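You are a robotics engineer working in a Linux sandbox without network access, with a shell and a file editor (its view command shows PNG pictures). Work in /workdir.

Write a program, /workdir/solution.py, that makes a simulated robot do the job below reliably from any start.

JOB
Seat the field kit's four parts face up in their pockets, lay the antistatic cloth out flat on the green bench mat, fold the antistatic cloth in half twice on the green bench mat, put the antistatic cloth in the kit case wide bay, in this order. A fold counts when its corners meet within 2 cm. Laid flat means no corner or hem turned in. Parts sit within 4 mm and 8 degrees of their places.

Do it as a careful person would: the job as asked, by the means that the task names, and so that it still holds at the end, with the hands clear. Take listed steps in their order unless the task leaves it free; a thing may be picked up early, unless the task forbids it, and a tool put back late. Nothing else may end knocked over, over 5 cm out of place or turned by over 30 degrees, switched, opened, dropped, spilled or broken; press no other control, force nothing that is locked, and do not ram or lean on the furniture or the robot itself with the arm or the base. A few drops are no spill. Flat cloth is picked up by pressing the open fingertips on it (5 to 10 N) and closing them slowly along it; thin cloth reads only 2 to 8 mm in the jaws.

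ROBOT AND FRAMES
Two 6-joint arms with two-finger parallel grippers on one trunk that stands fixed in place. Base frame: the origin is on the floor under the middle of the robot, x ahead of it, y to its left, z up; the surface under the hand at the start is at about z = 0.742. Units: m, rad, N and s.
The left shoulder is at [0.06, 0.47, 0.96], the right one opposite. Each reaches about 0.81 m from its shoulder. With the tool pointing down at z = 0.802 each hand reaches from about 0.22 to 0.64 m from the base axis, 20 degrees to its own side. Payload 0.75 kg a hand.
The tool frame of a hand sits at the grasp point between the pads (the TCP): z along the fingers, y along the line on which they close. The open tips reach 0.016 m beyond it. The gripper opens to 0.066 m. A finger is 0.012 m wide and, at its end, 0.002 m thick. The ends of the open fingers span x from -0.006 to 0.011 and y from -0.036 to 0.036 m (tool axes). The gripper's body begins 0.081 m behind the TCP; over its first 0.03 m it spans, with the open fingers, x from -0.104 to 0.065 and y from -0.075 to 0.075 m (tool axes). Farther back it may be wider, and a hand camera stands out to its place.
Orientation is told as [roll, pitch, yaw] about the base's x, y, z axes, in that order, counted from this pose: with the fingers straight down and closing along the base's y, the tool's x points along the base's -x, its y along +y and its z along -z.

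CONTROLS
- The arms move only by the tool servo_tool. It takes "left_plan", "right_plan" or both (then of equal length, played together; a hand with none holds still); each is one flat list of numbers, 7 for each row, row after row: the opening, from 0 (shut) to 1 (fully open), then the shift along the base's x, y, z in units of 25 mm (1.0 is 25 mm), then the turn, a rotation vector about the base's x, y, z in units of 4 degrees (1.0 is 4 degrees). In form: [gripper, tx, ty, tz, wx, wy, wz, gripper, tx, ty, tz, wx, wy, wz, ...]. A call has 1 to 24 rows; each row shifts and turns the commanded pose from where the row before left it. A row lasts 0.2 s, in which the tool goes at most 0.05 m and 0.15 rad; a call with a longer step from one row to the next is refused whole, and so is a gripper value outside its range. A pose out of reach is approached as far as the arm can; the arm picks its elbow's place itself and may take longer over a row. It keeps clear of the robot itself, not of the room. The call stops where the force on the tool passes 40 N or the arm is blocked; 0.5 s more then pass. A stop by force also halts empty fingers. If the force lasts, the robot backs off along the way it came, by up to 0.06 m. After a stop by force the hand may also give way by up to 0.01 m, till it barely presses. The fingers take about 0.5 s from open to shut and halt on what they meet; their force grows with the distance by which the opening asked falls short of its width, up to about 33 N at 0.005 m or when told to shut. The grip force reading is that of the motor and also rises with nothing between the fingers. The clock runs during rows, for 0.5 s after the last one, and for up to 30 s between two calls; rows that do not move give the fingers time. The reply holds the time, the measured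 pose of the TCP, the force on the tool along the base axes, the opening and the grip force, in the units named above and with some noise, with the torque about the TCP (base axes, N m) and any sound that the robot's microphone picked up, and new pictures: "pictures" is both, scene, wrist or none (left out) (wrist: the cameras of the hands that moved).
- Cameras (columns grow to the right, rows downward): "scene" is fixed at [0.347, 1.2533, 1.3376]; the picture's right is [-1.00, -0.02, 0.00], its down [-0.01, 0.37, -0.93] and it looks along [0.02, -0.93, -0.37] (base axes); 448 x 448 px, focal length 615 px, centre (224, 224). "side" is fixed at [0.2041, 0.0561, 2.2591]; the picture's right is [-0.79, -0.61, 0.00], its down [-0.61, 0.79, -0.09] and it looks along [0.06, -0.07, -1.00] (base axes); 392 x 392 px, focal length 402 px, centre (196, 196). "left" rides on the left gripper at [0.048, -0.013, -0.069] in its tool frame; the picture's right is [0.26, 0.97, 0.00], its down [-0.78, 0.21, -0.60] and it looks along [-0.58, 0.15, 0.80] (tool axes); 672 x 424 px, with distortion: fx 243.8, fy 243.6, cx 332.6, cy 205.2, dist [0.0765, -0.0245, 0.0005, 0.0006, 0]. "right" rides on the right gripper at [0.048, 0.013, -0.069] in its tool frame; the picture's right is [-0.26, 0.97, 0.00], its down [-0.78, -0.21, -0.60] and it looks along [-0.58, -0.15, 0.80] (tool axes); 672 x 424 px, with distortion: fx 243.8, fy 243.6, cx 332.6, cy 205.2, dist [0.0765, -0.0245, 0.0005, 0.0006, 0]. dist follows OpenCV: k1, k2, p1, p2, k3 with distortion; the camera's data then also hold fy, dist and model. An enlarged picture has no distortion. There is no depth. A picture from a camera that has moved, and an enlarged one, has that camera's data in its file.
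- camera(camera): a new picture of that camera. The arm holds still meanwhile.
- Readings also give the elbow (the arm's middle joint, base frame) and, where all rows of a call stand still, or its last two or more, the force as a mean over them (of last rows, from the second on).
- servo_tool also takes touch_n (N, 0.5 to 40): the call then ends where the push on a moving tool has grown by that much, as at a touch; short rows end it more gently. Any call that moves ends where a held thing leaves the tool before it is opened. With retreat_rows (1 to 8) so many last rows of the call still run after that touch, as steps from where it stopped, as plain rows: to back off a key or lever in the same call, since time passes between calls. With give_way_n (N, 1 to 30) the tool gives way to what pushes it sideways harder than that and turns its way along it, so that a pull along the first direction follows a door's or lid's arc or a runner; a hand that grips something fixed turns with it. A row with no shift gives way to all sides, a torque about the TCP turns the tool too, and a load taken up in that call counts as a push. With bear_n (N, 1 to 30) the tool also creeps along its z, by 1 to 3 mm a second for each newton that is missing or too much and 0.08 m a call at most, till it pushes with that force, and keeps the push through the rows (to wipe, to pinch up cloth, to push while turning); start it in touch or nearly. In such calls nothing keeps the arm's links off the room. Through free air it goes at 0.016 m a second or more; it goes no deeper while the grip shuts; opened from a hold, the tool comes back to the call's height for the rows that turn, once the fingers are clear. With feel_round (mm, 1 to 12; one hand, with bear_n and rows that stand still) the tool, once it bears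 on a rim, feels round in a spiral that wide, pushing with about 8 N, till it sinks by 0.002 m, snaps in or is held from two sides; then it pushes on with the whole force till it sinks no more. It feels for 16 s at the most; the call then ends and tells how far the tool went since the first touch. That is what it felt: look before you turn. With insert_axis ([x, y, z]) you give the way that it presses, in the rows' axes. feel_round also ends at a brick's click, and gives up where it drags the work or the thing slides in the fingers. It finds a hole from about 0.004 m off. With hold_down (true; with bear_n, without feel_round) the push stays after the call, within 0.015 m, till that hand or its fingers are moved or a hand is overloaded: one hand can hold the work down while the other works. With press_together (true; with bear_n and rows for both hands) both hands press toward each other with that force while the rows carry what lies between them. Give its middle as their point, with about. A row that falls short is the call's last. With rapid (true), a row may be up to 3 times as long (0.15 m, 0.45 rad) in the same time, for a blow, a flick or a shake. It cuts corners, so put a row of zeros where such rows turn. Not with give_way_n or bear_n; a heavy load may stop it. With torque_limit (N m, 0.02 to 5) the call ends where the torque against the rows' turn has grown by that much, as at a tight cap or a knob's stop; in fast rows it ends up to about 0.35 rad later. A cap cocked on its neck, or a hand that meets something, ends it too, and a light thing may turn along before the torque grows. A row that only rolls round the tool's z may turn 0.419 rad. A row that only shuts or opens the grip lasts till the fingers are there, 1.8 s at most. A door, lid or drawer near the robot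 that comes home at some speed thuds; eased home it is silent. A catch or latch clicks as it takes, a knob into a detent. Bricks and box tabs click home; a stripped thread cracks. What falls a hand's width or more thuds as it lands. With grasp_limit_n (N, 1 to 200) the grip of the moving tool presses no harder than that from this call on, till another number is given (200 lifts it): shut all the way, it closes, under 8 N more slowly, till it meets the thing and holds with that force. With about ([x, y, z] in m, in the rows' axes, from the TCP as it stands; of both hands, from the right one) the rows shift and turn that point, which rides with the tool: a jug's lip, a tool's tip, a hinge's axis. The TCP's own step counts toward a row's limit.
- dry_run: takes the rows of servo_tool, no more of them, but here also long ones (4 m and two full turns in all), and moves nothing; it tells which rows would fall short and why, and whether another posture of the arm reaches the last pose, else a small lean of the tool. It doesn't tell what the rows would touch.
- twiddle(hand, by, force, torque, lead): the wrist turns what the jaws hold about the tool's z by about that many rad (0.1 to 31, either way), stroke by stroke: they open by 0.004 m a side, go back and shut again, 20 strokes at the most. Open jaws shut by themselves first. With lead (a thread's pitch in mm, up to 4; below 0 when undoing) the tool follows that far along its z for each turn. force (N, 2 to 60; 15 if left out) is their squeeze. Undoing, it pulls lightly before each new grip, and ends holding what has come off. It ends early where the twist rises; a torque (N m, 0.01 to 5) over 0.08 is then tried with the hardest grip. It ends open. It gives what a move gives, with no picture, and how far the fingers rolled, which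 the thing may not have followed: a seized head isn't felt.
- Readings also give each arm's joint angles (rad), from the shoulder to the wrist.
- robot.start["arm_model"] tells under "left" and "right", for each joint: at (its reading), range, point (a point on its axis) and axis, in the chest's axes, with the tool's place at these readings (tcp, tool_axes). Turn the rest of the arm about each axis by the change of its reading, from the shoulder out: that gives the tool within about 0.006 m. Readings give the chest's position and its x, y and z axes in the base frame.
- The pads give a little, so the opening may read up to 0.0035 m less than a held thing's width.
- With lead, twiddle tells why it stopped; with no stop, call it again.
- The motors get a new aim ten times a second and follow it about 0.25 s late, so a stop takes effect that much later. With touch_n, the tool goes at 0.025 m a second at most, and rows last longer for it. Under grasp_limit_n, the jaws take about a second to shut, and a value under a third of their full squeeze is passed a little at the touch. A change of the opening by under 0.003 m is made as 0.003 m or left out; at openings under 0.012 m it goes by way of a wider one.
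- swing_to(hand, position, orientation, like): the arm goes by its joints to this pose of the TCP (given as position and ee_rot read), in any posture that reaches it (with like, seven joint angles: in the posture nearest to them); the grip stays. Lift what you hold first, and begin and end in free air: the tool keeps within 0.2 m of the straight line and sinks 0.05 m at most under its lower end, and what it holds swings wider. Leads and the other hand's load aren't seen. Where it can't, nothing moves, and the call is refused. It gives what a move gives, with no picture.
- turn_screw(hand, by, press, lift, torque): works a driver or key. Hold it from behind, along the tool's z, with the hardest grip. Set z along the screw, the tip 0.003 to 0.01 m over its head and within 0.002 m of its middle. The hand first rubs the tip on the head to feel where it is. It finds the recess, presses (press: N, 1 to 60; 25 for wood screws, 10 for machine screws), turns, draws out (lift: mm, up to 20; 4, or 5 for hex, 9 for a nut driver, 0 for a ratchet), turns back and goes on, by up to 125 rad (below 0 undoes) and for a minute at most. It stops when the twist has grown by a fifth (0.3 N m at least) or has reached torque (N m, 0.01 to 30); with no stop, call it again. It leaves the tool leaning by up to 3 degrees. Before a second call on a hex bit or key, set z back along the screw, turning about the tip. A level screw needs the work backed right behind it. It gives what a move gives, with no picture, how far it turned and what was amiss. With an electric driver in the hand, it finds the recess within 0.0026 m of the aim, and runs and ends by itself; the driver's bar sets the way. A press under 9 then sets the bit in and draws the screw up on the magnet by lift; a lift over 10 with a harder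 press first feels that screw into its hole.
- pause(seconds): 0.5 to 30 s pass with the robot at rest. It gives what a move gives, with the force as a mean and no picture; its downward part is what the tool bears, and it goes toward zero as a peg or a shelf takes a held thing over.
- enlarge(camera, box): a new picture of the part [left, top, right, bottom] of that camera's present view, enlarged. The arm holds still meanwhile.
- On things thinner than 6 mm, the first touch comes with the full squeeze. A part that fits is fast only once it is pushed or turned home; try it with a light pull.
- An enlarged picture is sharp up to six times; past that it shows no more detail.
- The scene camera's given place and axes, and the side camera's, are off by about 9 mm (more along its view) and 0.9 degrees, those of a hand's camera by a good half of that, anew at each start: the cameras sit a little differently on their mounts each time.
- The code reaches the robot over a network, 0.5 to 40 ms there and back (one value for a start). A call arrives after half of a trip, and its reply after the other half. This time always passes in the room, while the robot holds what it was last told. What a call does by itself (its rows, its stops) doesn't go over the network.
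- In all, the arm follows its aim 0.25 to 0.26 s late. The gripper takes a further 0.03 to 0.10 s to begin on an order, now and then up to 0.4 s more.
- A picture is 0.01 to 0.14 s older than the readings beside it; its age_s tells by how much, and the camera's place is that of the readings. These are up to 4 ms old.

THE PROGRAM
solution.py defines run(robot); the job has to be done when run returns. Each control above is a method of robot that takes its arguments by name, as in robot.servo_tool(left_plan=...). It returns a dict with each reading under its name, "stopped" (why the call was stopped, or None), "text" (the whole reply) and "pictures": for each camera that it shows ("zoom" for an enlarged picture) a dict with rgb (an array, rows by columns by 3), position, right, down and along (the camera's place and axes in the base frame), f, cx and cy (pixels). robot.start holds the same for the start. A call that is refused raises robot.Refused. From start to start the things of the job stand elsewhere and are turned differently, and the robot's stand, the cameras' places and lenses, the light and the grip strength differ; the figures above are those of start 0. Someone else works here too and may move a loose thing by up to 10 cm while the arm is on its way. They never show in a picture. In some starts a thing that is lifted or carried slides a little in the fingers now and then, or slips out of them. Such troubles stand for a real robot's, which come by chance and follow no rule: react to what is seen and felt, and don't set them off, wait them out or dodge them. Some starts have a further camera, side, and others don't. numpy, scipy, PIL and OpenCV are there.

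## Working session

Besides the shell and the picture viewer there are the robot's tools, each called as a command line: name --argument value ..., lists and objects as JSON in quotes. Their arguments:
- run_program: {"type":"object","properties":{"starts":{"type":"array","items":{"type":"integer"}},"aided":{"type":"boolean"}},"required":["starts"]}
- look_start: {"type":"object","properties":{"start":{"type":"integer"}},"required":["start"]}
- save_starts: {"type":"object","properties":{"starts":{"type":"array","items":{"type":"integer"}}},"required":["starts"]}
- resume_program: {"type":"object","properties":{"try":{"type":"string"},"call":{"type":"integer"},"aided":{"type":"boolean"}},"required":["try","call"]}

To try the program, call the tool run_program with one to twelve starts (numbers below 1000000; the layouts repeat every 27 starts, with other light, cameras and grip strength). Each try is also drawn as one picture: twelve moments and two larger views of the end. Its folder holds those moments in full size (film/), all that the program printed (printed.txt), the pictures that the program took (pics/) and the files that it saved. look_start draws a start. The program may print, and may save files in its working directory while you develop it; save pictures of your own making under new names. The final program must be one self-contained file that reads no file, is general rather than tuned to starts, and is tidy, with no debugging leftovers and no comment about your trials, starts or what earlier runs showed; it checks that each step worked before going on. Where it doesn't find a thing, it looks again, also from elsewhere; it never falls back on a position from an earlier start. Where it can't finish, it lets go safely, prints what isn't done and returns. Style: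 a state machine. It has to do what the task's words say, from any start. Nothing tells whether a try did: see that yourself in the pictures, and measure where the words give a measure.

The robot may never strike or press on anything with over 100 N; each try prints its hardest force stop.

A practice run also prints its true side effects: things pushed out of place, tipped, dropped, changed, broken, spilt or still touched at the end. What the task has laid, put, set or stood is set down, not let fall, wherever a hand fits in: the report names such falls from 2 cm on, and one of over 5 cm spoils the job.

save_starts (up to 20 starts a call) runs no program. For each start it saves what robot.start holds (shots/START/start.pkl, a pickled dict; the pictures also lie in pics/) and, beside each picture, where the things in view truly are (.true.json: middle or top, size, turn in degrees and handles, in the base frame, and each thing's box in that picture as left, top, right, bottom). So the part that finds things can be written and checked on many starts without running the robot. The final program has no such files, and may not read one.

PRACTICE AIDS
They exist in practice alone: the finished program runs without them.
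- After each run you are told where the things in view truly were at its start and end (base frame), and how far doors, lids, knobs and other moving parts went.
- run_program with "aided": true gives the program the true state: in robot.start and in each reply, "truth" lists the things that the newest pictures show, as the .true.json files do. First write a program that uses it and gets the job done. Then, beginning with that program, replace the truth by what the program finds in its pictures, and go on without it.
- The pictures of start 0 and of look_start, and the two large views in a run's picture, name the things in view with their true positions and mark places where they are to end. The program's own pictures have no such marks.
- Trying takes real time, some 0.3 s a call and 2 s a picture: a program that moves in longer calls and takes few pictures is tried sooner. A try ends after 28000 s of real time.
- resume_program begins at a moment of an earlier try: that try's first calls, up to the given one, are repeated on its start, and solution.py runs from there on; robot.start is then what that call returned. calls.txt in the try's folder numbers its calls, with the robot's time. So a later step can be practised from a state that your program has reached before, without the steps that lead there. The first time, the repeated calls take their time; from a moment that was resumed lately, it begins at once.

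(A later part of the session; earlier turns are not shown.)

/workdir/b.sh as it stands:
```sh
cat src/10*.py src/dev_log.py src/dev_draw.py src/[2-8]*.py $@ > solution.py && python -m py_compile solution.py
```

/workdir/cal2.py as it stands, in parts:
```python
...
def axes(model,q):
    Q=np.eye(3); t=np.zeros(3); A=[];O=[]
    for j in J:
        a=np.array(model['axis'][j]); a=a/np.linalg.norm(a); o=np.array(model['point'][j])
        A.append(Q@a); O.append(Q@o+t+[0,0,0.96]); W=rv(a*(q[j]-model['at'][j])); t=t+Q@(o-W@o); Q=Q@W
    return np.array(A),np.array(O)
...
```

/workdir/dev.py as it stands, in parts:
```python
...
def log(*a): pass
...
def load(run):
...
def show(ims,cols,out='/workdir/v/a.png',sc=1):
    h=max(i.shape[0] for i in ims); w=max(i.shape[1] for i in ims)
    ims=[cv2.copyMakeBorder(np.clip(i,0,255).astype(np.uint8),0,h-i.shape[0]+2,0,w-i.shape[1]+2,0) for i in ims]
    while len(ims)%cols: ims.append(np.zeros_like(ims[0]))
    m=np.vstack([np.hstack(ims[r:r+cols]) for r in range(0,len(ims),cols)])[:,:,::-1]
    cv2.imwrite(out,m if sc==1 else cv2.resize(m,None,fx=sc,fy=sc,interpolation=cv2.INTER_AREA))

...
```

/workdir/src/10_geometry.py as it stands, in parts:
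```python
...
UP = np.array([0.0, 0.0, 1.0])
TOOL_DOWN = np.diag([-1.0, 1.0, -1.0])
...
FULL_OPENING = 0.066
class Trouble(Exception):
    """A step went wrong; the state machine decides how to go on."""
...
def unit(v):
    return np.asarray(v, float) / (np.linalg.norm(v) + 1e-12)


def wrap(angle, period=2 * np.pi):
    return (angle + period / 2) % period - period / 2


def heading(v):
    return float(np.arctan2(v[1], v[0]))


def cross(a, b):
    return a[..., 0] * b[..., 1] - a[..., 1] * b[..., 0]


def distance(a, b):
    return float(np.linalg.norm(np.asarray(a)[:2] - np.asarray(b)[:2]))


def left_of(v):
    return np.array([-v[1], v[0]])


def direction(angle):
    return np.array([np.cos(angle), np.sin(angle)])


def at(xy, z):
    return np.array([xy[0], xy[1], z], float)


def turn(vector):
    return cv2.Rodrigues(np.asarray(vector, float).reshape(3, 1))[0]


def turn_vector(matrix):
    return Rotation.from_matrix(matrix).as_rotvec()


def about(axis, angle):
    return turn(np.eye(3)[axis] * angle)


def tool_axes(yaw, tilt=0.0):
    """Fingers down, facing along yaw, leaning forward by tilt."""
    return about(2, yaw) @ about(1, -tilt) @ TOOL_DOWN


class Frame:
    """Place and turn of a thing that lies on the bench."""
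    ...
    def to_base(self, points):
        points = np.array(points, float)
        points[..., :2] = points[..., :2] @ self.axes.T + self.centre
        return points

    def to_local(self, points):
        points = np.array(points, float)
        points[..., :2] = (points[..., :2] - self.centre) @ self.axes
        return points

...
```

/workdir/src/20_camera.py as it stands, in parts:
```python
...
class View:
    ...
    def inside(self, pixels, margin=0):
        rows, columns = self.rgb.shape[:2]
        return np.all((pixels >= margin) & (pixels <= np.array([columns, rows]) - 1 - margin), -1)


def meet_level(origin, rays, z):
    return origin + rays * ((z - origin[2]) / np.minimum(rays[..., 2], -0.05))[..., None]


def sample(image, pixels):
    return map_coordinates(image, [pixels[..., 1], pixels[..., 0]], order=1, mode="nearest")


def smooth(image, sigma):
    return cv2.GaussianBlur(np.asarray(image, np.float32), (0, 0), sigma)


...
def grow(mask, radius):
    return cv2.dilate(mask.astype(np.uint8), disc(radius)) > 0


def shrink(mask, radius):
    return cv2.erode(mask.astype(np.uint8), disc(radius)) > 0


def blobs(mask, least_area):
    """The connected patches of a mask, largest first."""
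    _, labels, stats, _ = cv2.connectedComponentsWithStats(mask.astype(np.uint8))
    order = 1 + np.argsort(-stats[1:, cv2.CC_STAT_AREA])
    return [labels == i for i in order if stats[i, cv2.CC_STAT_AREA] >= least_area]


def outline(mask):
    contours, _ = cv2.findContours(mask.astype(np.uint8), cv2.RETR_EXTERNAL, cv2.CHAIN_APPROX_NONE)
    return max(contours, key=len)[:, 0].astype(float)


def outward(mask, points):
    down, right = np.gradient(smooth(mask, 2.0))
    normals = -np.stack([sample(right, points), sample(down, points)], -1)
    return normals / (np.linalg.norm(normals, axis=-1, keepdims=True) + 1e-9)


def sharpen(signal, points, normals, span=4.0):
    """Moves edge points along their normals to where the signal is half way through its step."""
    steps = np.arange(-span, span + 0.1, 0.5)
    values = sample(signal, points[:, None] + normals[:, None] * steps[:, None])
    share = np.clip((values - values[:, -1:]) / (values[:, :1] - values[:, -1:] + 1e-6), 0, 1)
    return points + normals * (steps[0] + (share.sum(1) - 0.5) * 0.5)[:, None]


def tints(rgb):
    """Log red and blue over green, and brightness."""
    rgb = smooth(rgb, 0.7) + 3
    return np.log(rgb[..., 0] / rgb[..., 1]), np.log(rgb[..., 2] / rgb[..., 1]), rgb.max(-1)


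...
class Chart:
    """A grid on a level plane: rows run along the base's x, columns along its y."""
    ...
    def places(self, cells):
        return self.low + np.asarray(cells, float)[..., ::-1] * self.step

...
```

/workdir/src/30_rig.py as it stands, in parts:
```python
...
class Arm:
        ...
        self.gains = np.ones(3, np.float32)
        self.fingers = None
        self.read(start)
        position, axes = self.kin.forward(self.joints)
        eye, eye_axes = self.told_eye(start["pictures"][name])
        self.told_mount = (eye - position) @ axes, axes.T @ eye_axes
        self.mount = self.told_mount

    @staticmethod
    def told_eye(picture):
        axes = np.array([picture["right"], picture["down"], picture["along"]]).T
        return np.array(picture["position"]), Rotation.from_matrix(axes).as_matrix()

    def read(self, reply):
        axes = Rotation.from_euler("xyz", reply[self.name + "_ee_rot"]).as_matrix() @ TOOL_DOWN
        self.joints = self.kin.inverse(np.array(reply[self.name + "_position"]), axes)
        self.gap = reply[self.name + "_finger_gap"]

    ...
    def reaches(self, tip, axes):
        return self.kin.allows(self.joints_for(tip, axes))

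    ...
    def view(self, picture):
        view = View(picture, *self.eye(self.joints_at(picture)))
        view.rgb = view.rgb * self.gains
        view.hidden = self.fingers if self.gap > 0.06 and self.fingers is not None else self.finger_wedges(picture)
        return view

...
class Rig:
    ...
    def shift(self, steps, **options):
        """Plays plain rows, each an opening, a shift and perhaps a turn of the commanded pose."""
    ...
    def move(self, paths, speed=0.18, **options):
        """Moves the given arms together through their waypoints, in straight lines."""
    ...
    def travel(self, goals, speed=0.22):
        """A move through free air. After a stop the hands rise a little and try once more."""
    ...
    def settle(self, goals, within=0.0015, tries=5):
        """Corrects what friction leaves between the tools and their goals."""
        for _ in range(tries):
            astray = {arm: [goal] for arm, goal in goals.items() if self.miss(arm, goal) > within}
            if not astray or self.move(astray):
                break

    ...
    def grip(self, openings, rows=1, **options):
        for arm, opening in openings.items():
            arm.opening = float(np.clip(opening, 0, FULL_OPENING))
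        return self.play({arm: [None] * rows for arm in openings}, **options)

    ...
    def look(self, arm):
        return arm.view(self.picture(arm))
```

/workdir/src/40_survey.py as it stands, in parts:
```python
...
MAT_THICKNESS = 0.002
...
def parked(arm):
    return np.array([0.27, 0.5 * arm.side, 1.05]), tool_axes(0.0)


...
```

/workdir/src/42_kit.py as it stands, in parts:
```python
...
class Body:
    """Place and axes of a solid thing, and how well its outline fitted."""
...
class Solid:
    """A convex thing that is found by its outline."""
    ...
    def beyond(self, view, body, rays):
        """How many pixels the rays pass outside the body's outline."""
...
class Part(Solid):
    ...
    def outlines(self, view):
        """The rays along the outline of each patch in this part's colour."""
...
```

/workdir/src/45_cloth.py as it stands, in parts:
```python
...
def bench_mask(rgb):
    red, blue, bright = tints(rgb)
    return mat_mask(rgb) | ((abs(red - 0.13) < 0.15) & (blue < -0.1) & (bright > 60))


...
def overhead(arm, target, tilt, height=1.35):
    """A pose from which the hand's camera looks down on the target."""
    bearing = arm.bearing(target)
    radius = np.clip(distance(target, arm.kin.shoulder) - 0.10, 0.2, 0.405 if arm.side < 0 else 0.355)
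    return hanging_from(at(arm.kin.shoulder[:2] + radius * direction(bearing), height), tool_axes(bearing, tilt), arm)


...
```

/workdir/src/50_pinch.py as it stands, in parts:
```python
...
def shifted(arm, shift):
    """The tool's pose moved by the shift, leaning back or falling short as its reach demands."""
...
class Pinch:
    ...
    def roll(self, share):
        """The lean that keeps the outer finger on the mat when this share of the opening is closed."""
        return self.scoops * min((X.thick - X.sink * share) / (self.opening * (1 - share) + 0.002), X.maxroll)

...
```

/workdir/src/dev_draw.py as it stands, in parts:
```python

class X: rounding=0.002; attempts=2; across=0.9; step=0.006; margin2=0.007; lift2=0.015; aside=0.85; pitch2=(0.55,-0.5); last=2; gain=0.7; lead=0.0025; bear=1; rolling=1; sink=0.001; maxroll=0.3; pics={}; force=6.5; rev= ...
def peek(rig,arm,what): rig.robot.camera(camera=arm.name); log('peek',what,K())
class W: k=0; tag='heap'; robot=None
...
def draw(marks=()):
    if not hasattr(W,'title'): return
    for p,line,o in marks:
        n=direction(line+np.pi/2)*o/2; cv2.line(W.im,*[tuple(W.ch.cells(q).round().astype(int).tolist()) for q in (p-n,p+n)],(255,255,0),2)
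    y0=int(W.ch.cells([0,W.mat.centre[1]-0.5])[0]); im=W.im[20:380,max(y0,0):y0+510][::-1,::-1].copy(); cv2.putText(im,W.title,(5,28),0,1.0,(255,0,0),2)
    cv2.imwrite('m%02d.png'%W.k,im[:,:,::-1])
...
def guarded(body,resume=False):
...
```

View /workdir/v/a.png

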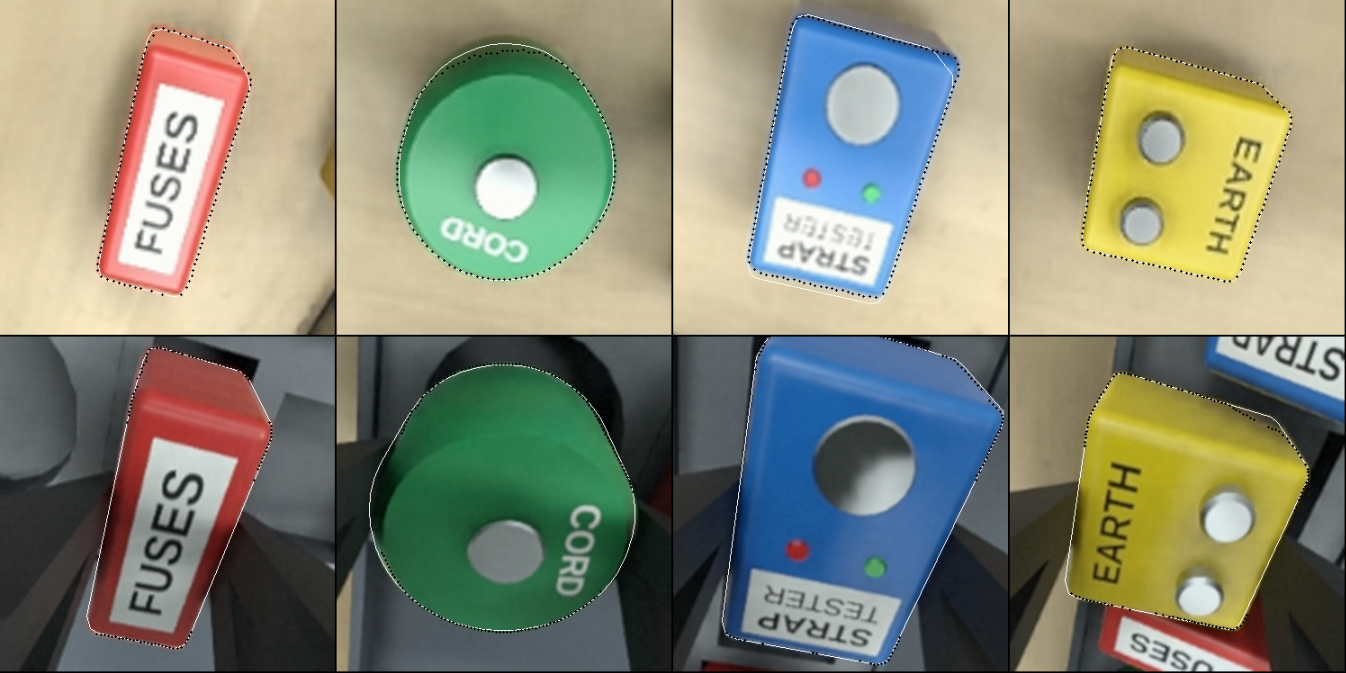

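```bash
cd /workdir && cat > t.py <<'E'
from dev import *
D={p.name:[] for p in PARTS}
for run in ['046_start%d'%s for s in (5,7,20,23,16)]:
    L,rig,V,e=load(run); lvl=e['mat'][3]-0.002
    for l in open(f'runs/{run}/log.txt'):
        w=l.split()
        if len(w)>3 and w[2] in('held','over'):
            v=V[int(w[0])]
            if w[2]=='held': P=[p for p in PARTS if p.name==' '.join(w[3:5])][0]
            t=v.truth[P.name]
            if v.gap<0.01 or t['tilt']>2 or t['centre'][2]<0.77: continue
            tip,ax=v.pose; k=round((np.radians(t['yaw'])-heading(ax[:,0]))/(np.pi/2))
            g=Body(tip+ax[:,2]*(P.size[2]/2-0.016),ax@about(0,np.pi)@about(2,k*np.pi/2)); O=P.outlines(v)
            r=min(O,key=lambda r:np.median(abs(P.beyond(v,g,r)))); b=P.fit([(v,r)],g,np.array([.02,.02,.005,.01,.01,.01]),(20,4,1))
            D[P.name].append((v,r,b,tip[2]-(P.size[2]-0.016)))
for P in PARTS:
    print(P.name,len(D[P.name]))
    for h in P.size[2]+np.array([0,-.001,-.002,-.003,-.004,-.005,-.006]):
        o=[]
        for rd in (0.0002,0.001,0.002,0.003,0.004):
            S=Solid([*P.size[:2],h],rd,P.round); B=[(S.fit([(v,r)],b,np.array([.02,.02,.01,.005,.005,.005]),(1,)),lvl) for v,r,b,lvl in D[P.name]]
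            o.append('%.3f/%.1f'%(np.mean([b.misfit for b,l in B]),1e3*np.median([b.position[2]-h/2-l for b,l in B])))
        print(' h %.3f'%h,*o)
E
python t.py
```

```text
fuse pack 8
 h 0.034 0.570/-2.1 0.523/-1.4 0.429/-0.4 0.353/0.8 0.415/2.0
 h 0.033 0.644/-1.0 0.595/-0.2 0.496/0.8 0.401/2.0 0.429/3.1
 h 0.032 0.720/0.2 0.671/0.9 0.571/1.9 0.468/3.1 0.469/4.3
 h 0.031 0.794/1.4 0.749/2.1 0.650/3.1 0.541/4.3 0.524/5.5
 h 0.030 0.857/2.6 0.820/3.3 0.729/4.3 0.617/5.5 0.586/6.6
 h 0.029 0.912/3.8 0.885/4.5 0.797/5.4 0.694/6.6 0.653/7.8
 h 0.028 0.953/5.0 0.934/5.7 0.855/6.6 0.766/7.8 0.722/9.0
cord reel 7
 h 0.033 0.664/-4.0 0.557/-3.3 0.440/-2.3 0.360/-1.4 0.351/-0.4
 h 0.032 0.592/-2.9 0.496/-2.1 0.402/-1.1 0.363/-0.2 0.414/0.8
 h 0.031 0.531/-1.7 0.449/-0.9 0.389/0.1 0.409/1.0 0.499/2.0
 h 0.030 0.484/-0.4 0.425/0.4 0.414/1.3 0.485/2.2 0.595/3.2
 h 0.029 0.456/0.8 0.430/1.5 0.476/2.4 0.576/3.4 0.697/4.4
 h 0.028 0.455/2.0 0.474/2.7 0.559/3.6 0.677/4.6 0.805/5.6
 h 0.027 0.489/3.1 0.547/3.9 0.657/4.8 0.781/5.8 0.912/6.9
strap tester 8
 h 0.034 0.517/-1.6 0.445/-0.9 0.317/0.1 0.232/1.2 0.326/2.3
 h 0.033 0.605/-0.4 0.537/0.3 0.409/1.2 0.289/2.3 0.333/3.5
 h 0.032 0.686/0.8 0.624/1.4 0.503/2.3 0.364/3.4 0.364/4.5
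 h 0.031 0.752/1.9 0.703/2.5 0.593/3.4 0.449/4.5 0.411/5.6
 h 0.030 0.802/3.0 0.769/3.7 0.674/4.5 0.535/5.6 0.467/6.7
 h 0.029 0.830/4.2 0.808/4.9 0.737/5.7 0.612/6.7 0.532/7.8
 h 0.028 0.841/5.5 0.829/6.0 0.779/6.9 0.671/7.9 0.590/8.9
earthing block 7
 h 0.039 0.754/-8.8 0.747/-7.7 0.743/-6.4 0.761/-4.9 0.817/-3.4
 h 0.038 0.668/-7.4 0.658/-6.4 0.644/-4.9 0.655/-3.4 0.714/-1.9
 h 0.037 0.589/-6.0 0.572/-5.0 0.548/-3.6 0.555/-2.1 0.617/-0.6
 h 0.036 0.530/-4.8 0.505/-3.7 0.470/-2.3 0.471/-0.9 0.533/0.6
 h 0.035 0.513/-3.6 0.485/-2.5 0.439/-1.1 0.432/0.3 0.490/1.7
 h 0.034 0.546/-2.4 0.518/-1.3 0.469/0.0 0.454/1.5 0.504/2.9
 h 0.033 0.610/-1.2 0.588/-0.1 0.542/1.2 0.524/2.6 0.557/4.1
```

```bash
cd /workdir
cat > src/42_kit.py <<'E'


# ---------------------------------------------------------------- seeing the kit

FOAM_HEIGHT = 0.022
POCKET_FLOOR = 0.008
BAY_FLOOR = 0.004
BAY_CENTRE = np.array([0.037, 0.0])
BAY_HALF = 0.108


class Body:
    """Place and axes of a solid thing, and how well its outline fitted."""

    def __init__(self, position, axes):
        self.position, self.axes = position, axes
        self.misfit, self.support = np.inf, 0

    def moved(self, change):
        return Body(self.position + self.axes @ change[:3], self.axes @ turn(change[3:]))

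    def local(self, points):
        return (np.asarray(points) - self.position) @ self.axes

    def frame(self):
        return Frame(*self.position[:2], heading(self.axes[:, 0]))

    def tilt(self):
        return float(np.arccos(np.clip(self.axes[2, 2], -1, 1)))


class Solid:
    """A box or a drum with rounded edges, which is found by its outline."""

    def __init__(self, size, rounding, drum=False):
        self.size, self.drum = np.array(size), drum
        ways = np.array([unit(way) for way in itertools.product((-1, 0, 1), repeat=3) if any(way)])
        core = np.array(list(itertools.product((-1, 1), repeat=3))) * (self.size / 2 - rounding)
        self.points = (core[:, None] + rounding * ways).reshape(-1, 3)
        if drum:
            section = self.points[abs(self.points[:, 1] - core[0, 1]) < 1e-9] * [1, 0, 1]
            self.points = np.vstack([section @ about(2, angle) for angle in np.arange(0, np.pi, np.pi / 24)])

    def clearance(self, body, points):
        """How far the nearest of the points is from the solid."""
        local = abs(body.local(points))
        if self.drum:
            local[:, 0], local[:, 1] = np.hypot(local[:, 0], local[:, 1]), 0
        beyond = local - self.size / 2
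        return (np.linalg.norm(np.maximum(beyond, 0), axis=1) + np.minimum(beyond.max(1), 0)).min()

    def beyond(self, view, body, rays):
        """How many pixels the rays pass outside the body's outline."""
        local = (body.position + self.points @ body.axes.T - view.position) @ view.axes
        flat = local[:, :2] / np.maximum(local[:, 2:], 0.005)
        hull = flat[cv2.convexHull(flat.astype(np.float32), returnPoints=False)[:, 0]]
        steps = np.roll(hull, -1, 0) - hull
        steps /= np.linalg.norm(steps, axis=1, keepdims=True) + 1e-12
        return cross(rays[:, None, :2] - hull, steps).max(1) * view.focal[0]

    def fit(self, view, rays, guess, spread, scales=(8.0, 1.0)):
        """The pose that fits the outline; spread tells how far it may stray along and about its own axes."""
        change = np.zeros(6)
        if len(rays) < 12:
            return guess.moved(change)
        for scale in scales:
            def weighed(x):
                found = self.beyond(view, guess.moved(x * spread), rays)
                return np.r_[np.sign(found) * scale * np.sqrt(np.log1p((found / scale) ** 2)), 2 * x]
            change = least_squares(weighed, change, max_nfev=15).x
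        body = guess.moved(change * spread)
        found = abs(self.beyond(view, body, rays))
        body.misfit, body.support = np.minimum(found, 3).mean(), int((found < 1.5).sum())
        return body


class Patch:
    """A coloured patch in a picture: the rays along its outline, and those through the marks within it."""

    def __init__(self, rays, marks, middle):
        self.rays, self.marks, self.middle = rays, marks, middle


class Part(Solid):
    """A part of the kit; period is the turn after which it fits its pocket again."""

    def __init__(self, name, size, tint, pocket, period):
        super().__init__(size, 0.003, period == 0)
        self.name, self.tint, self.pocket, self.period = name, np.array(tint), np.array(pocket), period

    def patches(self, view):
        red, blue, bright = tints(view.rgb)
        strength = (red * self.tint[0] + blue * self.tint[1]) / (self.tint @ self.tint)
        mask = (strength > 0.5) & (abs(wrap(np.arctan2(blue, red) - heading(self.tint))) < 0.4) & (bright > 30)
        channels = np.array([self.tint[0], 0, self.tint[1]], np.float32)
        signal = smooth(view.rgb @ (channels - channels.mean()), 0.6)
        for group in blobs(grow(mask & ~view.hidden, 4), 150)[:4]:
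            patch = np.zeros(mask.shape, np.uint8)
            cv2.fillConvexPoly(patch, cv2.convexHull(np.argwhere(mask & group)[:, ::-1].astype(np.int32)), 1)
            points = outline(patch)
            points = points[::1 + len(points) // 200]
            normals = outward(patch, points)
            clear = view.inside(points, 4) & (sample(view.hidden.astype(float), points + 2 * normals) == 0)
            clear &= sample(mask.astype(float), points - normals) > 0.5
            marks = shrink(patch, 2) & (strength < 0.4) & (np.hypot(red, blue) < 0.5 * np.linalg.norm(self.tint)) & ~view.hidden
            if clear.sum() > 12:
                yield Patch(view.rays(sharpen(signal, points[clear], normals[clear], 3.0)),
                            view.rays(np.argwhere(marks)[:, ::-1]), view.rays(points.mean(0)))

    def seat(self, case):
        """The part's pose when it sits in its pocket."""
        frame = case.frame()
        return Body(at(frame.to_base(self.pocket), bench_under(case) + POCKET_FLOOR + self.size[2] / 2), about(2, frame.yaw))

    def refind(self, view, guess, spread, scales=(8.0, 1.0)):
        """The part near where it is expected."""
        rays = np.vstack([np.zeros((0, 3))] + [patch.rays for patch in self.patches(view)])
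        return self.fit(view, rays[abs(self.beyond(view, guess, rays)) < 4 * scales[0]], guess, spread, scales)


CASE = Solid((0.3, 0.228, 0.026), 0.0)
PARTS = [Part("fuse pack", (0.05, 0.022, 0.034), (1.1, -0.2), (-0.108, -0.0242), np.pi),
         Part("cord reel", (0.049, 0.049, 0.032), (-0.97, -0.55), (-0.108, -0.0753), 0),
         Part("strap tester", (0.036, 0.056, 0.034), (-0.6, 0.52), (-0.108, 0.0742), np.pi),
         Part("earthing block", (0.04, 0.04, 0.035), (0.19, -1.3), (-0.108, 0.0168), np.pi / 2)]


def bench_under(case):
    return case.position[2] - CASE.size[2] / 2


def dark_and_bench(rgb):
    bench, bright = bench_mask(rgb), tints(rgb)[2]
    return ~bench & (bright < 0.7 * np.percentile(bright, 85)), bench


def refind_case(view, guess, slack):
    """The case within some slack of the guess, from the edges where it stands out against the bench."""
    dark, bench = dark_and_bench(view.rgb)
    points = np.vstack([np.zeros((0, 2))] + [outline(patch)[::3] for patch in blobs(dark & ~view.hidden, 400)])
    normals = outward(dark, points)
    clear = view.inside(points, 6) & (sample(bench.astype(float), points + 4 * normals) > 0.9)
    clear &= sample(grow(view.hidden, 3).astype(float), points) == 0
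    rays = view.rays(sharpen(smooth(view.rgb[..., 1], 0.6), points[clear], normals[clear], 3.0))
    guess = Body(guess.position, about(2, guess.frame().yaw))
    pixels = slack * view.focal[0] / (view.position[2] - guess.position[2])
    rays = rays[abs(CASE.beyond(view, guess, rays)) < 2 * pixels + 3]
    return CASE.fit(view, rays, guess, np.array([slack, slack, min(slack / 3, 0.001), 0.003, 0.003, 4 * slack]), (pixels + 1, 1.0))


def find_case(view, level):
    """The dark oblong that has bench all round it, or None."""
    chart = Chart(view.position[:2] - 0.5, view.position[:2] + 0.7, level + CASE.size[2], 0.005)
    rgb, shown = chart.draw(view)
    dark, bench = (cv2.remap(mask.astype(np.float32), view.pixels(chart.points).astype(np.float32), None, cv2.INTER_LINEAR)
                   for mask in dark_and_bench(view.rgb))
    grid = np.stack(np.meshgrid(*[np.arange(-44, 45) * chart.step] * 2, indexing="ij"), -1)
    found = []
    for yaw in np.arange(-0.7, 0.71, 0.07):
        outside = (abs(Frame(0, 0, yaw).to_local(grid)) - CASE.size[:2] / 2).max(-1)
        score = cv2.filter2D((dark - bench) * shown, -1, np.where(outside < 0, 1.0, -3.0 * (outside < 0.02)))
        found.append((score.max(), yaw, *chart.places(np.unravel_index(score.argmax(), score.shape)[::-1])))
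    score, yaw, x, y = max(found)
    case = refind_case(view, Body(np.array([x, y, level + CASE.size[2] / 2]), about(2, yaw)), 0.012)
    log('case', score, case.position, case.frame().yaw, case.misfit, case.support)
    return case if score > 1800 and case.support > 50 else None


def ground_under(point, case):
    """The height of what a part at this point stands on."""
    local = case.frame().to_local(point[:2])
    if np.any(abs(local) > CASE.size[:2] / 2):
        return bench_under(case)
    return bench_under(case) + (BAY_FLOOR if local[0] > BAY_CENTRE[0] - BAY_HALF else (POCKET_FLOOR + FOAM_HEIGHT) / 2)


def find_part(view, part, case):
    """The likeliest sighting of the part, or None."""
    found = []
    for patch in part.patches(view):
        point = case.position
        for _ in range(2):
            point = meet_level(view.position, view.axes @ patch.middle, ground_under(point, case) + part.size[2] / 2)
        if distance(point, case.position) > 0.45:
            continue
        bodies = [part.fit(view, patch.rays, Body(point, about(2, yaw)), np.array([0.02, 0.02, 0.003, 0.01, 0.01, 1.0]), (2.0,))
                  for yaw in np.arange(0, part.period + 0.01, 0.8)]
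        body = min(bodies, key=lambda body: body.misfit)
        found.append((body.misfit - 0.8 * (len(patch.marks) > 5) - 0.002 * min(body.support, 100), body))
    score, body = min(found, key=lambda entry: entry[0], default=(np.inf, None))
    return body if score < 0.6 else None
E
cat > t.py <<'E'
from dev import *
import time
def log(*a): print('  ',*[round(x,3) if isinstance(x,float) else x for x in a],end=' ')
import dev; dev.log=log
for run in ['046_start%d'%s for s in (5,7,20,23,16,3)]:
    L,rig,V,e=load(run); lvl=e['mat'][3]-0.002; ids=[i for i in V if i>40]
    for i in (ids[0],ids[1],ids[-1]):
        v=V[i]; t0=time.time(); c=find_case(v,lvl); tc=np.array(v.truth['kit case']['centre'])
        if c is None: print('NONE'); continue
        o=[]
        for P in PARTS:
            b=find_part(v,P,c); t=v.truth.get(P.name)
            o.append('%s:-'%P.name[0] if b is None else '%s %s %d %.1f'%(P.name[0],((b.position-c.position-t['centre']+tc)*1e3).round().astype(int),np.degrees(wrap(b.frame().yaw-np.radians(t['yaw']),P.period or 1e-9)),b.misfit))
        print(*o,'%.1fs'%(time.time()-t0))
E
python t.py | sed 's/  */ /g; s/\[ /[/g'
```

```text
 case 4076.4307 [0.541 0.2648 0.7537] -0.013 0.989 104 f [-3 5 0] -1 0.5 c [-7 1 -3] 0 0.6 s [-6 -4 -2] 0 0.7 e [-6 3 -3] 0 0.4 0.5s
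 case 3750.54 [0.5427 0.2659 0.753 ] -0.018 1.467 73 f [-5 5 -1] -2 0.5 c [-7 0 -1] 0 0.3 s [-8 -1 0] 1 0.4 e [-8 2 -2] 0 0.3 0.5s
 case 3707.5918 [0.5457 0.2667 0.7527] 0.011 1.436 78 f [-6 -2 -1] -1 0.6 c:- s [-6 1 6] -1 1.1 e [-9 2 2] 14 1.1 0.5s
 case 4076.829 [0.5337 0.2763 0.7534] 0.01 0.942 119 f [-8 -1 1] 1 0.3 c [-5 -5 -2] 0 0.3 s [-5 -5 -2] 2 0.3 e [-7 0 -2] 2 0.4 0.6s
 case 3703.6855 [0.5389 0.2759 0.7534] 0.011 1.311 108 f [-11 0 -2] 1 0.4 c [-8 -6 -4] 0 0.3 s [-10 -6 -3] 0 0.7 e [-12 -1 -4] 1 0.4 0.6s
 case 3295.4844 [0.5694 0.2675 0.754 ] -0.011 1.655 73 f:- c:- s [-12 0 -4] -4 1.3 e [-11 -1 -5] 0 0.3 0.5s
 case 4236.1475 [0.5388 0.2198 0.7539] -0.01 1.003 115 f [-7 2 0] 0 0.2 c [-8 -2 0] 0 0.2 s [-6 -2 -4] 0 0.8 e [-7 0 -1] 0 0.1 0.6s
 case 3785.2666 [0.5441 0.22 0.7537] -0.008 1.348 106 f [-10 3 -2] 0 0.3 c [-11 -3 -4] 0 0.3 s [-9 -4 -8] -2 1.0 e [-11 0 -1] 0 0.1 0.6s
 case 3448.6836 [0.536 0.2146 0.753 ] 0.012 1.157 109 f [-5 -1 6] 0 0.5 c [-4 -3 -2] 0 1.0 s [-3 0 4] 1 0.9 e [-3 -2 -5] 1 0.8 0.6s
 case 4294.6387 [0.5349 0.2765 0.7535] 0.002 1.028 116 f [-7 1 0] 3 0.3 c [-5 -5 -3] 0 0.4 s [-5 -5 0] 1 0.1 e [-7 -1 -2] 0 0.3 0.5s
 case 4025.255 [0.5394 0.2759 0.7535] 0.004 1.467 104 f [-11 0 0] 1 0.4 c [-8 -5 -5] 0 0.3 s [-9 -6 0] 0 0.3 e [-11 -1 -2] 0 0.3 0.6s
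 case 3626.6738 [0.5623 0.2727 0.7534] 0.005 1.559 70 f [-7 -3 1] 0 0.4 c:- s [-11 1 -3] -2 1.2 e [-12 0 -5] 2 0.7 0.5s
 case 4137.9775 [0.5899 0.2729 0.7525] -0.011 1.12 116 f [-6 4 0] -3 0.3 c [-8 -1 0] 0 0.3 s [-6 -1 -1] 0 0.3 e [-6 1 -2] 0 0.2 0.5s
 case 3792.4375 [0.5949 0.2722 0.7527] -0.01 1.433 94 f [-11 4 -1] 0 0.3 c [-11 -1 -3] 0 0.3 s [-11 -2 -4] -3 1.2 e [-10 2 -3] 0 0.4 0.5s
 case 3401.8945 [0.6022 0.269 0.7529] -0.013 1.536 83 f [-9 3 0] 0 0.3 c [-10 0 -3] 0 0.3 s [-9 3 -3] -5 1.3 e [-7 3 0] 0 1.0 0.5s
 case 3729.2656 [0.5449 0.1541 0.7534] -0.029 0.819 114 f [-2 6 0] -2 0.6 c:- s [-5 3 -1] -1 0.4 e [-5 5 -1] 0 0.1 0.5s
 case 3212.128 [0.5483 0.1547 0.7535] -0.029 1.621 76 f [-5 6 0] -2 0.7 c:- s [-5 2 -5] 0 0.5 e [-6 6 -2] 0 0.2 0.5s
 case 2841.046 [0.5506 0.154 0.7532] -0.012 1.401 104 f [-55 311 -20] -19 0.3 c:- s [0 4 -4] 4 1.4 e:- 0.5s
```

```bash
cd /workdir && cat > t2.py <<'E'
from dev import *
ims=[]
for run,k in (('046_start3',1),('046_start7',-1),('046_start23',0)):
    L,rig,V,e=load(run); lvl=e['mat'][3]-0.002; ids=[i for i in V if i>40]; v=V[ids[k]]
    im=cv2.resize(np.clip(v.rgb,0,255).astype(np.uint8),None,fx=3,fy=3,interpolation=cv2.INTER_CUBIC)
    def dots(rays,c):
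        for p in v.pixels(v.position+rays@v.axes.T): cv2.circle(im,tuple((p*3+1).round().astype(int).tolist()),1,c,-1)
    c=find_case(v,lvl)
    for P in PARTS:
        for r in P.patches(v): dots(r.rays,(0,255,255))
    top=np.array([[1,1,1],[1,-1,1],[-1,-1,1],[-1,1,1],[-1,1,-1],[-1,-1,-1],[-1,-1,1]])*CASE.size/2
    for a,b in zip(top,top[1:]): dots((c.position+np.linspace(a,b,40)@c.axes.T-v.position)@v.axes,(255,0,255))
    m=v.pixels(c.position-[0.14,0,0])*3; ims.append(cv2.getRectSubPix(im,(660,330),tuple(m.tolist())))
show(ims,2,sc=0.9)
E
python t2.py
```

```text
(no output)
```

View /workdir/v/a.png

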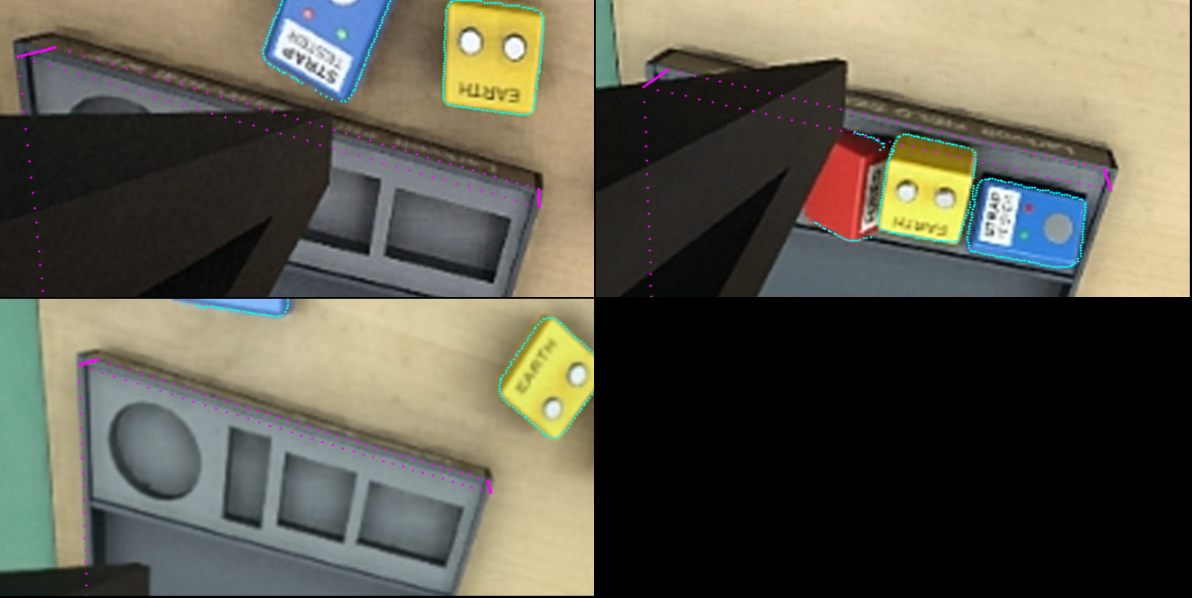

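```bash
cd /workdir && python - <<'E'
s=open('src/30_rig.py').read()
s=s.replace('''    @staticmethod
    def miss(''','''    def creep(self, arm, tip, ways):
        """Goes the last millimetres only forwards along the ways, so that no joint turns back against its friction."""
        for _ in range(10):
            left = np.maximum(ways @ (tip - arm.pose()[0]), 0)
            left *= left > [X.close, X.close, 0.001]
            if not left.any() or self.shift({arm: [(arm.opening, 0.6 * left @ ways)]}):
                break
        return tip - arm.pose()[0]

    @staticmethod
    def miss(''')
open('src/30_rig.py','w').write(s)
s=open('src/dev_draw.py').read().replace('rounding=0.002; ','close=0.0004; '); open('src/dev_draw.py','w').write(s)
E
cat > src/43_seat.py <<'E'


# ---------------------------------------------------------------- seating the parts

GRIP_DEPTH = 0.013
FINGER_SKIN = np.array([[x, y * (0.002 + 0.55 * z), -z] for x in (-0.009, 0, 0.009) for y in (0, 1) for z in (0, 0.008, 0.016)])
RUN_UP = np.array([0.005, 0.004, 0.009])
SEARCH = 0.0012 * np.array([[0, 0], [0, 0], [1, 0], [-1, 0], [0, 1], [0, -1], [1, 1], [-1, -1], [1, -1], [-1, 1]])


def camera_above(arm, point, height, tilt):
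    axes = tool_axes(0.0, tilt)
    return at(point, height) + axes @ (arm.TIP - arm.mount[0]), axes


class Kit:
    """The case and its parts, as last seen, and the left hand's work on them."""

    def __init__(self, rig, mat):
        self.rig, self.mat, self.arm = rig, mat, rig.left
        self.case, self.places = None, {}

    def front_edge(self):
        return self.case.frame().to_base([-CASE.size[0] / 2, 0]) if self.case else np.array([self.mat.near + 0.1, self.mat.left + 0.14])

    def view_from(self, offset, tilt):
        arm = self.arm
        arm.opening = FULL_OPENING
        point = self.front_edge() + offset
        poses = (camera_above(arm, point, self.mat.level + height, tilt) for height in np.arange(0.44, 0.2, -0.02))
        pose = next((pose for pose in poses if arm.reaches(*pose)), None)
        self.rig.travel({arm: pose or overhead(arm, point, tilt), self.rig.right: parked(self.rig.right)})
        return self.rig.look(arm)

    def locate(self, wanted):
        """Looks for the case and the wanted parts, from further places while something is missing."""
        self.places, settled = {}, False
        for offset, tilt in (((0, 0), -0.17), ((0, 0), -0.17), ((0, 0.1), -0.1), ((0, -0.12), -0.1),
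                             ((0, 0), 0.25), ((-0.08, 0.2), 0.0), ((-0.05, -0.25), 0.1)):
            view = self.view_from(offset, tilt)
            case = None if settled else find_case(view, self.mat.level - MAT_THICKNESS)
            self.case = case or self.case
            settled = settled or (case is not None and abs(view.position[0] - self.front_edge()[0]) < 0.03)
            for part in PARTS if settled else ():
                place = self.places.get(part) or find_part(view, part, self.case)
                self.places.update({part: place} if place else {})
            if settled and all(part in self.places for part in wanted):
                return
        raise Trouble("the case or a part isn't to be seen")

    def in_pocket(self, part, place, leeway=1.0):
        seat = part.seat(self.case)
        twist = wrap(place.frame().yaw - seat.frame().yaw, part.period) if part.period else 0.0
        off = abs(seat.local(place.position))
        log('seat?', part.name, seat.local(place.position) * 1e3, np.degrees(twist), np.degrees(place.tilt()), place.misfit, place.support)
        return place.support > 25 and max(off.max() / 0.003, abs(twist) / 0.1, place.tilt() / 0.1) < leeway

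    def grasps(self, part, place):
        """Ways to take the part: the room left round the fingers, the width held and the tool's pose."""
        bearing = self.arm.bearing(place.position)
        others = [(CASE, self.case)] * (ground_under(place.position, self.case) == bench_under(self.case))
        others += [(other, body) for other, body in self.places.items() if other is not part]
        for quarters in np.arange(0, 4, 0.25 if part.drum else 1):
            axes = place.axes @ tool_axes(quarters * np.pi / 2)
            twist = wrap(heading(-axes[:, 0]) - bearing)
            width = part.size[1 - int(quarters) % 2]
            tip = place.position + place.axes[:, 2] * (part.size[2] / 2 - GRIP_DEPTH)
            skin = FINGER_SKIN + [0, min(width + 0.012, FULL_OPENING) / 2, 0]
            skin = tip + np.vstack([skin, skin * [1, -1, 1]]) @ axes.T
            room = min(solid.clearance(body, skin) for solid, body in others) if others else 1.0
            crosswise = part.period == np.pi and quarters % 2 == 1
            if abs(twist) < 1.9 and self.arm.reaches(tip, axes):
                yield min(room, 0.004) - 0.003 * crosswise - 0.0005 * abs(twist), width, (tip, axes)

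    def pick(self, part):
        """Takes the part, looking at it twice more on the way down. Returns its pose in the hand."""
        rig, arm = self.rig, self.arm
        place = self.places[part]
        for height in (0.075, 0.035, None):
            best = max(self.grasps(part, place), key=lambda grasp: grasp[0], default=None)
            if best is None or best[0] < -0.006:
                raise Trouble("there is no room to take the " + part.name)
            _, width, (tip, axes) = best
            if height:
                rig.travel({arm: (tip + height * UP, axes)})
                view = rig.look(arm)
                seen = part.refind(view, place, np.array([0.01, 0.01, 0.001, 0.01, 0.01, 0.2 * (not part.drum)]))
                log('close', part.name, (seen.position - place.position) * 1e3, seen.misfit, seen.support, best[0], width)
                if seen.support < 40 or seen.misfit > 1.6:
                    raise Trouble("the %s isn't where it was" % part.name)
                place = Body(at(seen.position, place.position[2]), about(2, seen.frame().yaw))
        arm.opening = min(width + 0.012, FULL_OPENING)
        rig.move({arm: [(tip + 0.022 * UP, axes)]}, 0.06)
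        rig.settle({arm: (tip + 0.02 * UP, axes)}, 0.0015, 3)
        if rig.move({arm: [(tip, axes)]}, 0.05):
            raise Trouble("the fingers met something beside the " + part.name)
        rig.settle({arm: (tip, axes)}, 0.0015, 2)
        rig.grip({arm: 0}, 2)
        log('gripped', (arm.pose()[0] - tip) * 1e3, arm.gap, width)
        if not width - 0.006 < arm.gap < width + 0.003:
            raise Trouble("the fingers missed the " + part.name)
        self.places[part] = place
        quarters = 0 if part.period < np.pi else round(heading(place.axes[:, 0] @ axes @ TOOL_DOWN) / (np.pi / 2))
        return Body(np.array([0, 0, part.size[2] / 2 - GRIP_DEPTH]), tool_axes(0.0).T @ about(2, wrap(quarters * np.pi / 2, np.pi)))

    def still_holds(self, part):
        if self.arm.gap < min(part.size) - 0.008:
            raise Trouble("the %s slipped out of the fingers" % part.name)

    def sight(self, part, held, slack):
        """Sees anew where the case is and how the part sits in the hand."""
        self.still_holds(part)
        view, (tip, axes) = self.rig.look(self.arm), self.arm.pose()
        case = refind_case(view, self.case, slack)
        spread = abs(held.axes.T) @ [0.006, 0.0005, 0.004], abs(held.axes.T) @ [0.004, 0.15, 0.004]
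        body = part.refind(view, Body(tip + axes @ held.position, axes @ held.axes), np.concatenate(spread), (12.0, 4.0, 1.0))
        log('sight', (case.position - self.case.position) * 1e3, case.misfit, case.support, (body.position - tip) @ axes * 1e3,
            np.degrees(turn_vector(axes.T @ body.axes @ held.axes.T)), body.misfit, body.support)
        if case.support < 40:
            raise Trouble("the case isn't where it was")
        if body.support < 30 or body.tilt() > 0.35:
            raise Trouble("the %s has turned in the fingers" % part.name)
        self.case = case
        return Body((body.position - tip) @ axes, axes.T @ body.axes)

    def over_pocket(self, part, held, height):
        """The tool's pose that holds the part this high above its pocket's mouth."""
        seat = part.seat(self.case)
        axes = seat.axes @ held.axes.T
        return seat.position + (FOAM_HEIGHT - POCKET_FLOOR + height) * UP - axes @ held.position, axes

    def carry_over(self, part, held):
        """Carries the part low, yet clear of the others, to above its pocket."""
        tip, axes = self.arm.pose()
        goal, _ = self.over_pocket(part, held, 0.028)
        front = at(0.008 * self.case.axes[:, 0], 0)
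        if self.rig.move({self.arm: [(at(tip, goal[2]), axes)]}, 0.08) is None:
            self.still_holds(part)
            self.rig.travel({self.arm: (goal + front, tool_axes(self.case.frame().yaw))}, 0.12)
        held = self.sight(part, held, 0.012)
        self.rig.travel({self.arm: self.over_pocket(part, held, 0.028)}, 0.1)
        return held

    def insert(self, part, held, nudge):
        """One try to lower the part into its pocket. Returns whether it went in, and its pose in the hand."""
        rig, arm = self.rig, self.arm
        tip, axes = self.over_pocket(part, held, 0.002)
        outwards = direction(arm.bearing(tip))
        ways = -np.array([at(outwards, 0), at(left_of(outwards), 0), UP])
        rig.move({arm: [(tip - 2 * RUN_UP @ ways, axes)]}, 0.06)
        rig.settle({arm: (tip - 2 * RUN_UP @ ways, axes)}, 0.001, 3)
        rig.shift({arm: [(0, RUN_UP @ ways / 2)] * 2})
        held = self.sight(part, held, 0.002)
        tip, axes = self.over_pocket(part, held, 0.002)
        lean = arm.pose()[1] @ (held.position + held.axes[:, 2] * -part.size[2] / 2) - axes @ (held.position + held.axes[:, 2] * -part.size[2] / 2)
        miss = rig.creep(arm, tip - lean + at(nudge, 0), ways)
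        log('crept', miss * 1e3, np.degrees(turn_vector(arm.pose()[1] @ axes.T)), rel(part))
        if np.linalg.norm(miss[:2]) > 0.001:
            return False, held
        start, floor = arm.pose()[0][2], self.over_pocket(part, held, POCKET_FLOOR - FOAM_HEIGHT)[0][2]
        for sent in np.arange(0.004, 0.03, 0.004):
            stop = rig.shift({arm: [(0, -0.002 * UP)] * 2})
            height = arm.pose()[0][2]
            log('down', (arm.pose()[0] - tip) * 1e3, (height - floor) * 1e3, (height - start + sent) * 1e3)
            if stop or height < floor + 0.002 or height > start - sent + 0.004:
                break
        self.still_holds(part)
        if height > floor + 0.007:
            rig.move({arm: [(at(arm.pose()[0], start + 0.008), axes)]}, 0.06)
        return height <= floor + 0.007, held

    def let_go(self):
        arm = self.arm
        self.rig.grip({arm: arm.gap + 0.006}, 2)
        self.rig.move({arm: [shifted(arm, 0.045 * UP)]}, 0.06)

    def seat(self, part):
        """Takes the part to its pocket. Tells whether it is then seen to sit there."""
        held = self.carry_over(part, self.pick(part))
        for nudge in SEARCH:
            entered, held = self.insert(part, held, nudge)
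            if entered:
                self.let_go()
                self.arm.opening = FULL_OPENING
                view = self.rig.look(self.arm)
                self.case = refind_case(view, self.case, 0.006)
                place = part.refind(view, part.seat(self.case), np.array([0.003, 0.003, 0.005, 0.05, 0.05, 0.05 * (not part.drum)]), (2.0, 1.0))
                log('TRUE', rel(part))
                return self.in_pocket(part, place)
        raise Trouble("the %s won't go into its pocket" % part.name)

    def put_back(self, part):
        """Stands a part that is still held where it was taken from, and lifts the hand."""
        arm = self.arm
        if arm.opening == 0 and arm.gap > 0.01 and part in self.places:
            place = self.places[part].position
            tip, axes = arm.pose()
            goal = place + (part.size[2] / 2 - GRIP_DEPTH + 0.001) * UP
            high = max(tip[2], goal[2] + 0.05 * (distance(tip, goal) > 0.02))
            self.rig.move({arm: [(at(tip, high), axes), (at(goal, high), axes)]}, 0.1)
            self.rig.move({arm: [(goal, axes)]}, touch_n=12)
        self.let_go()
E
cat >> src/dev_draw.py <<'E'
def rel(part):
    T=W.robot.truth
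    if part.name not in T: return None
    t,c=T[part.name],T['kit case']; p=Frame(*c['centre'][:2],np.radians(c['yaw']+180)).to_local(t['centre'])
    return [round(1e3*(p[0]-part.pocket[0]),1),round(1e3*(p[1]-part.pocket[1]),1),round(1e3*(p[2]-0.748-part.size[2]/2)),round(float(np.degrees(wrap(np.radians(t['yaw']-c['yaw']),part.period or 1e-9)))),t['tilt']]
E
sed -i 's/return \[round(1e3\*(p\[0\]/return [float(x) for x in [round(1e3*(p[0]/; s/,t\[.tilt.\]\]$/,t["tilt"]]]/' src/dev_draw.py
cat > p3m.py <<'E'
def parts(rig,mat):
    kit=Kit(rig,mat); todo=list(PARTS)
    for k in range(9):
        if not todo: break
        part=todo[0]
        try:
            kit.locate(todo)
            if kit.seat(part): todo.pop(0); W.hist.append(part.name[0])
            else: W.hist.append(part.name[0]+'?'); todo.pop(0)
        except Trouble as e: log('TROUBLE',e); W.hist.append(str(e)); kit.put_back(part)
    kit.locate([]); W.hist.append([rel(p) for p in PARTS])
    return kit
run=guarded(parts)
E
sh b.sh p3m.py
```

```text
(no output)
```

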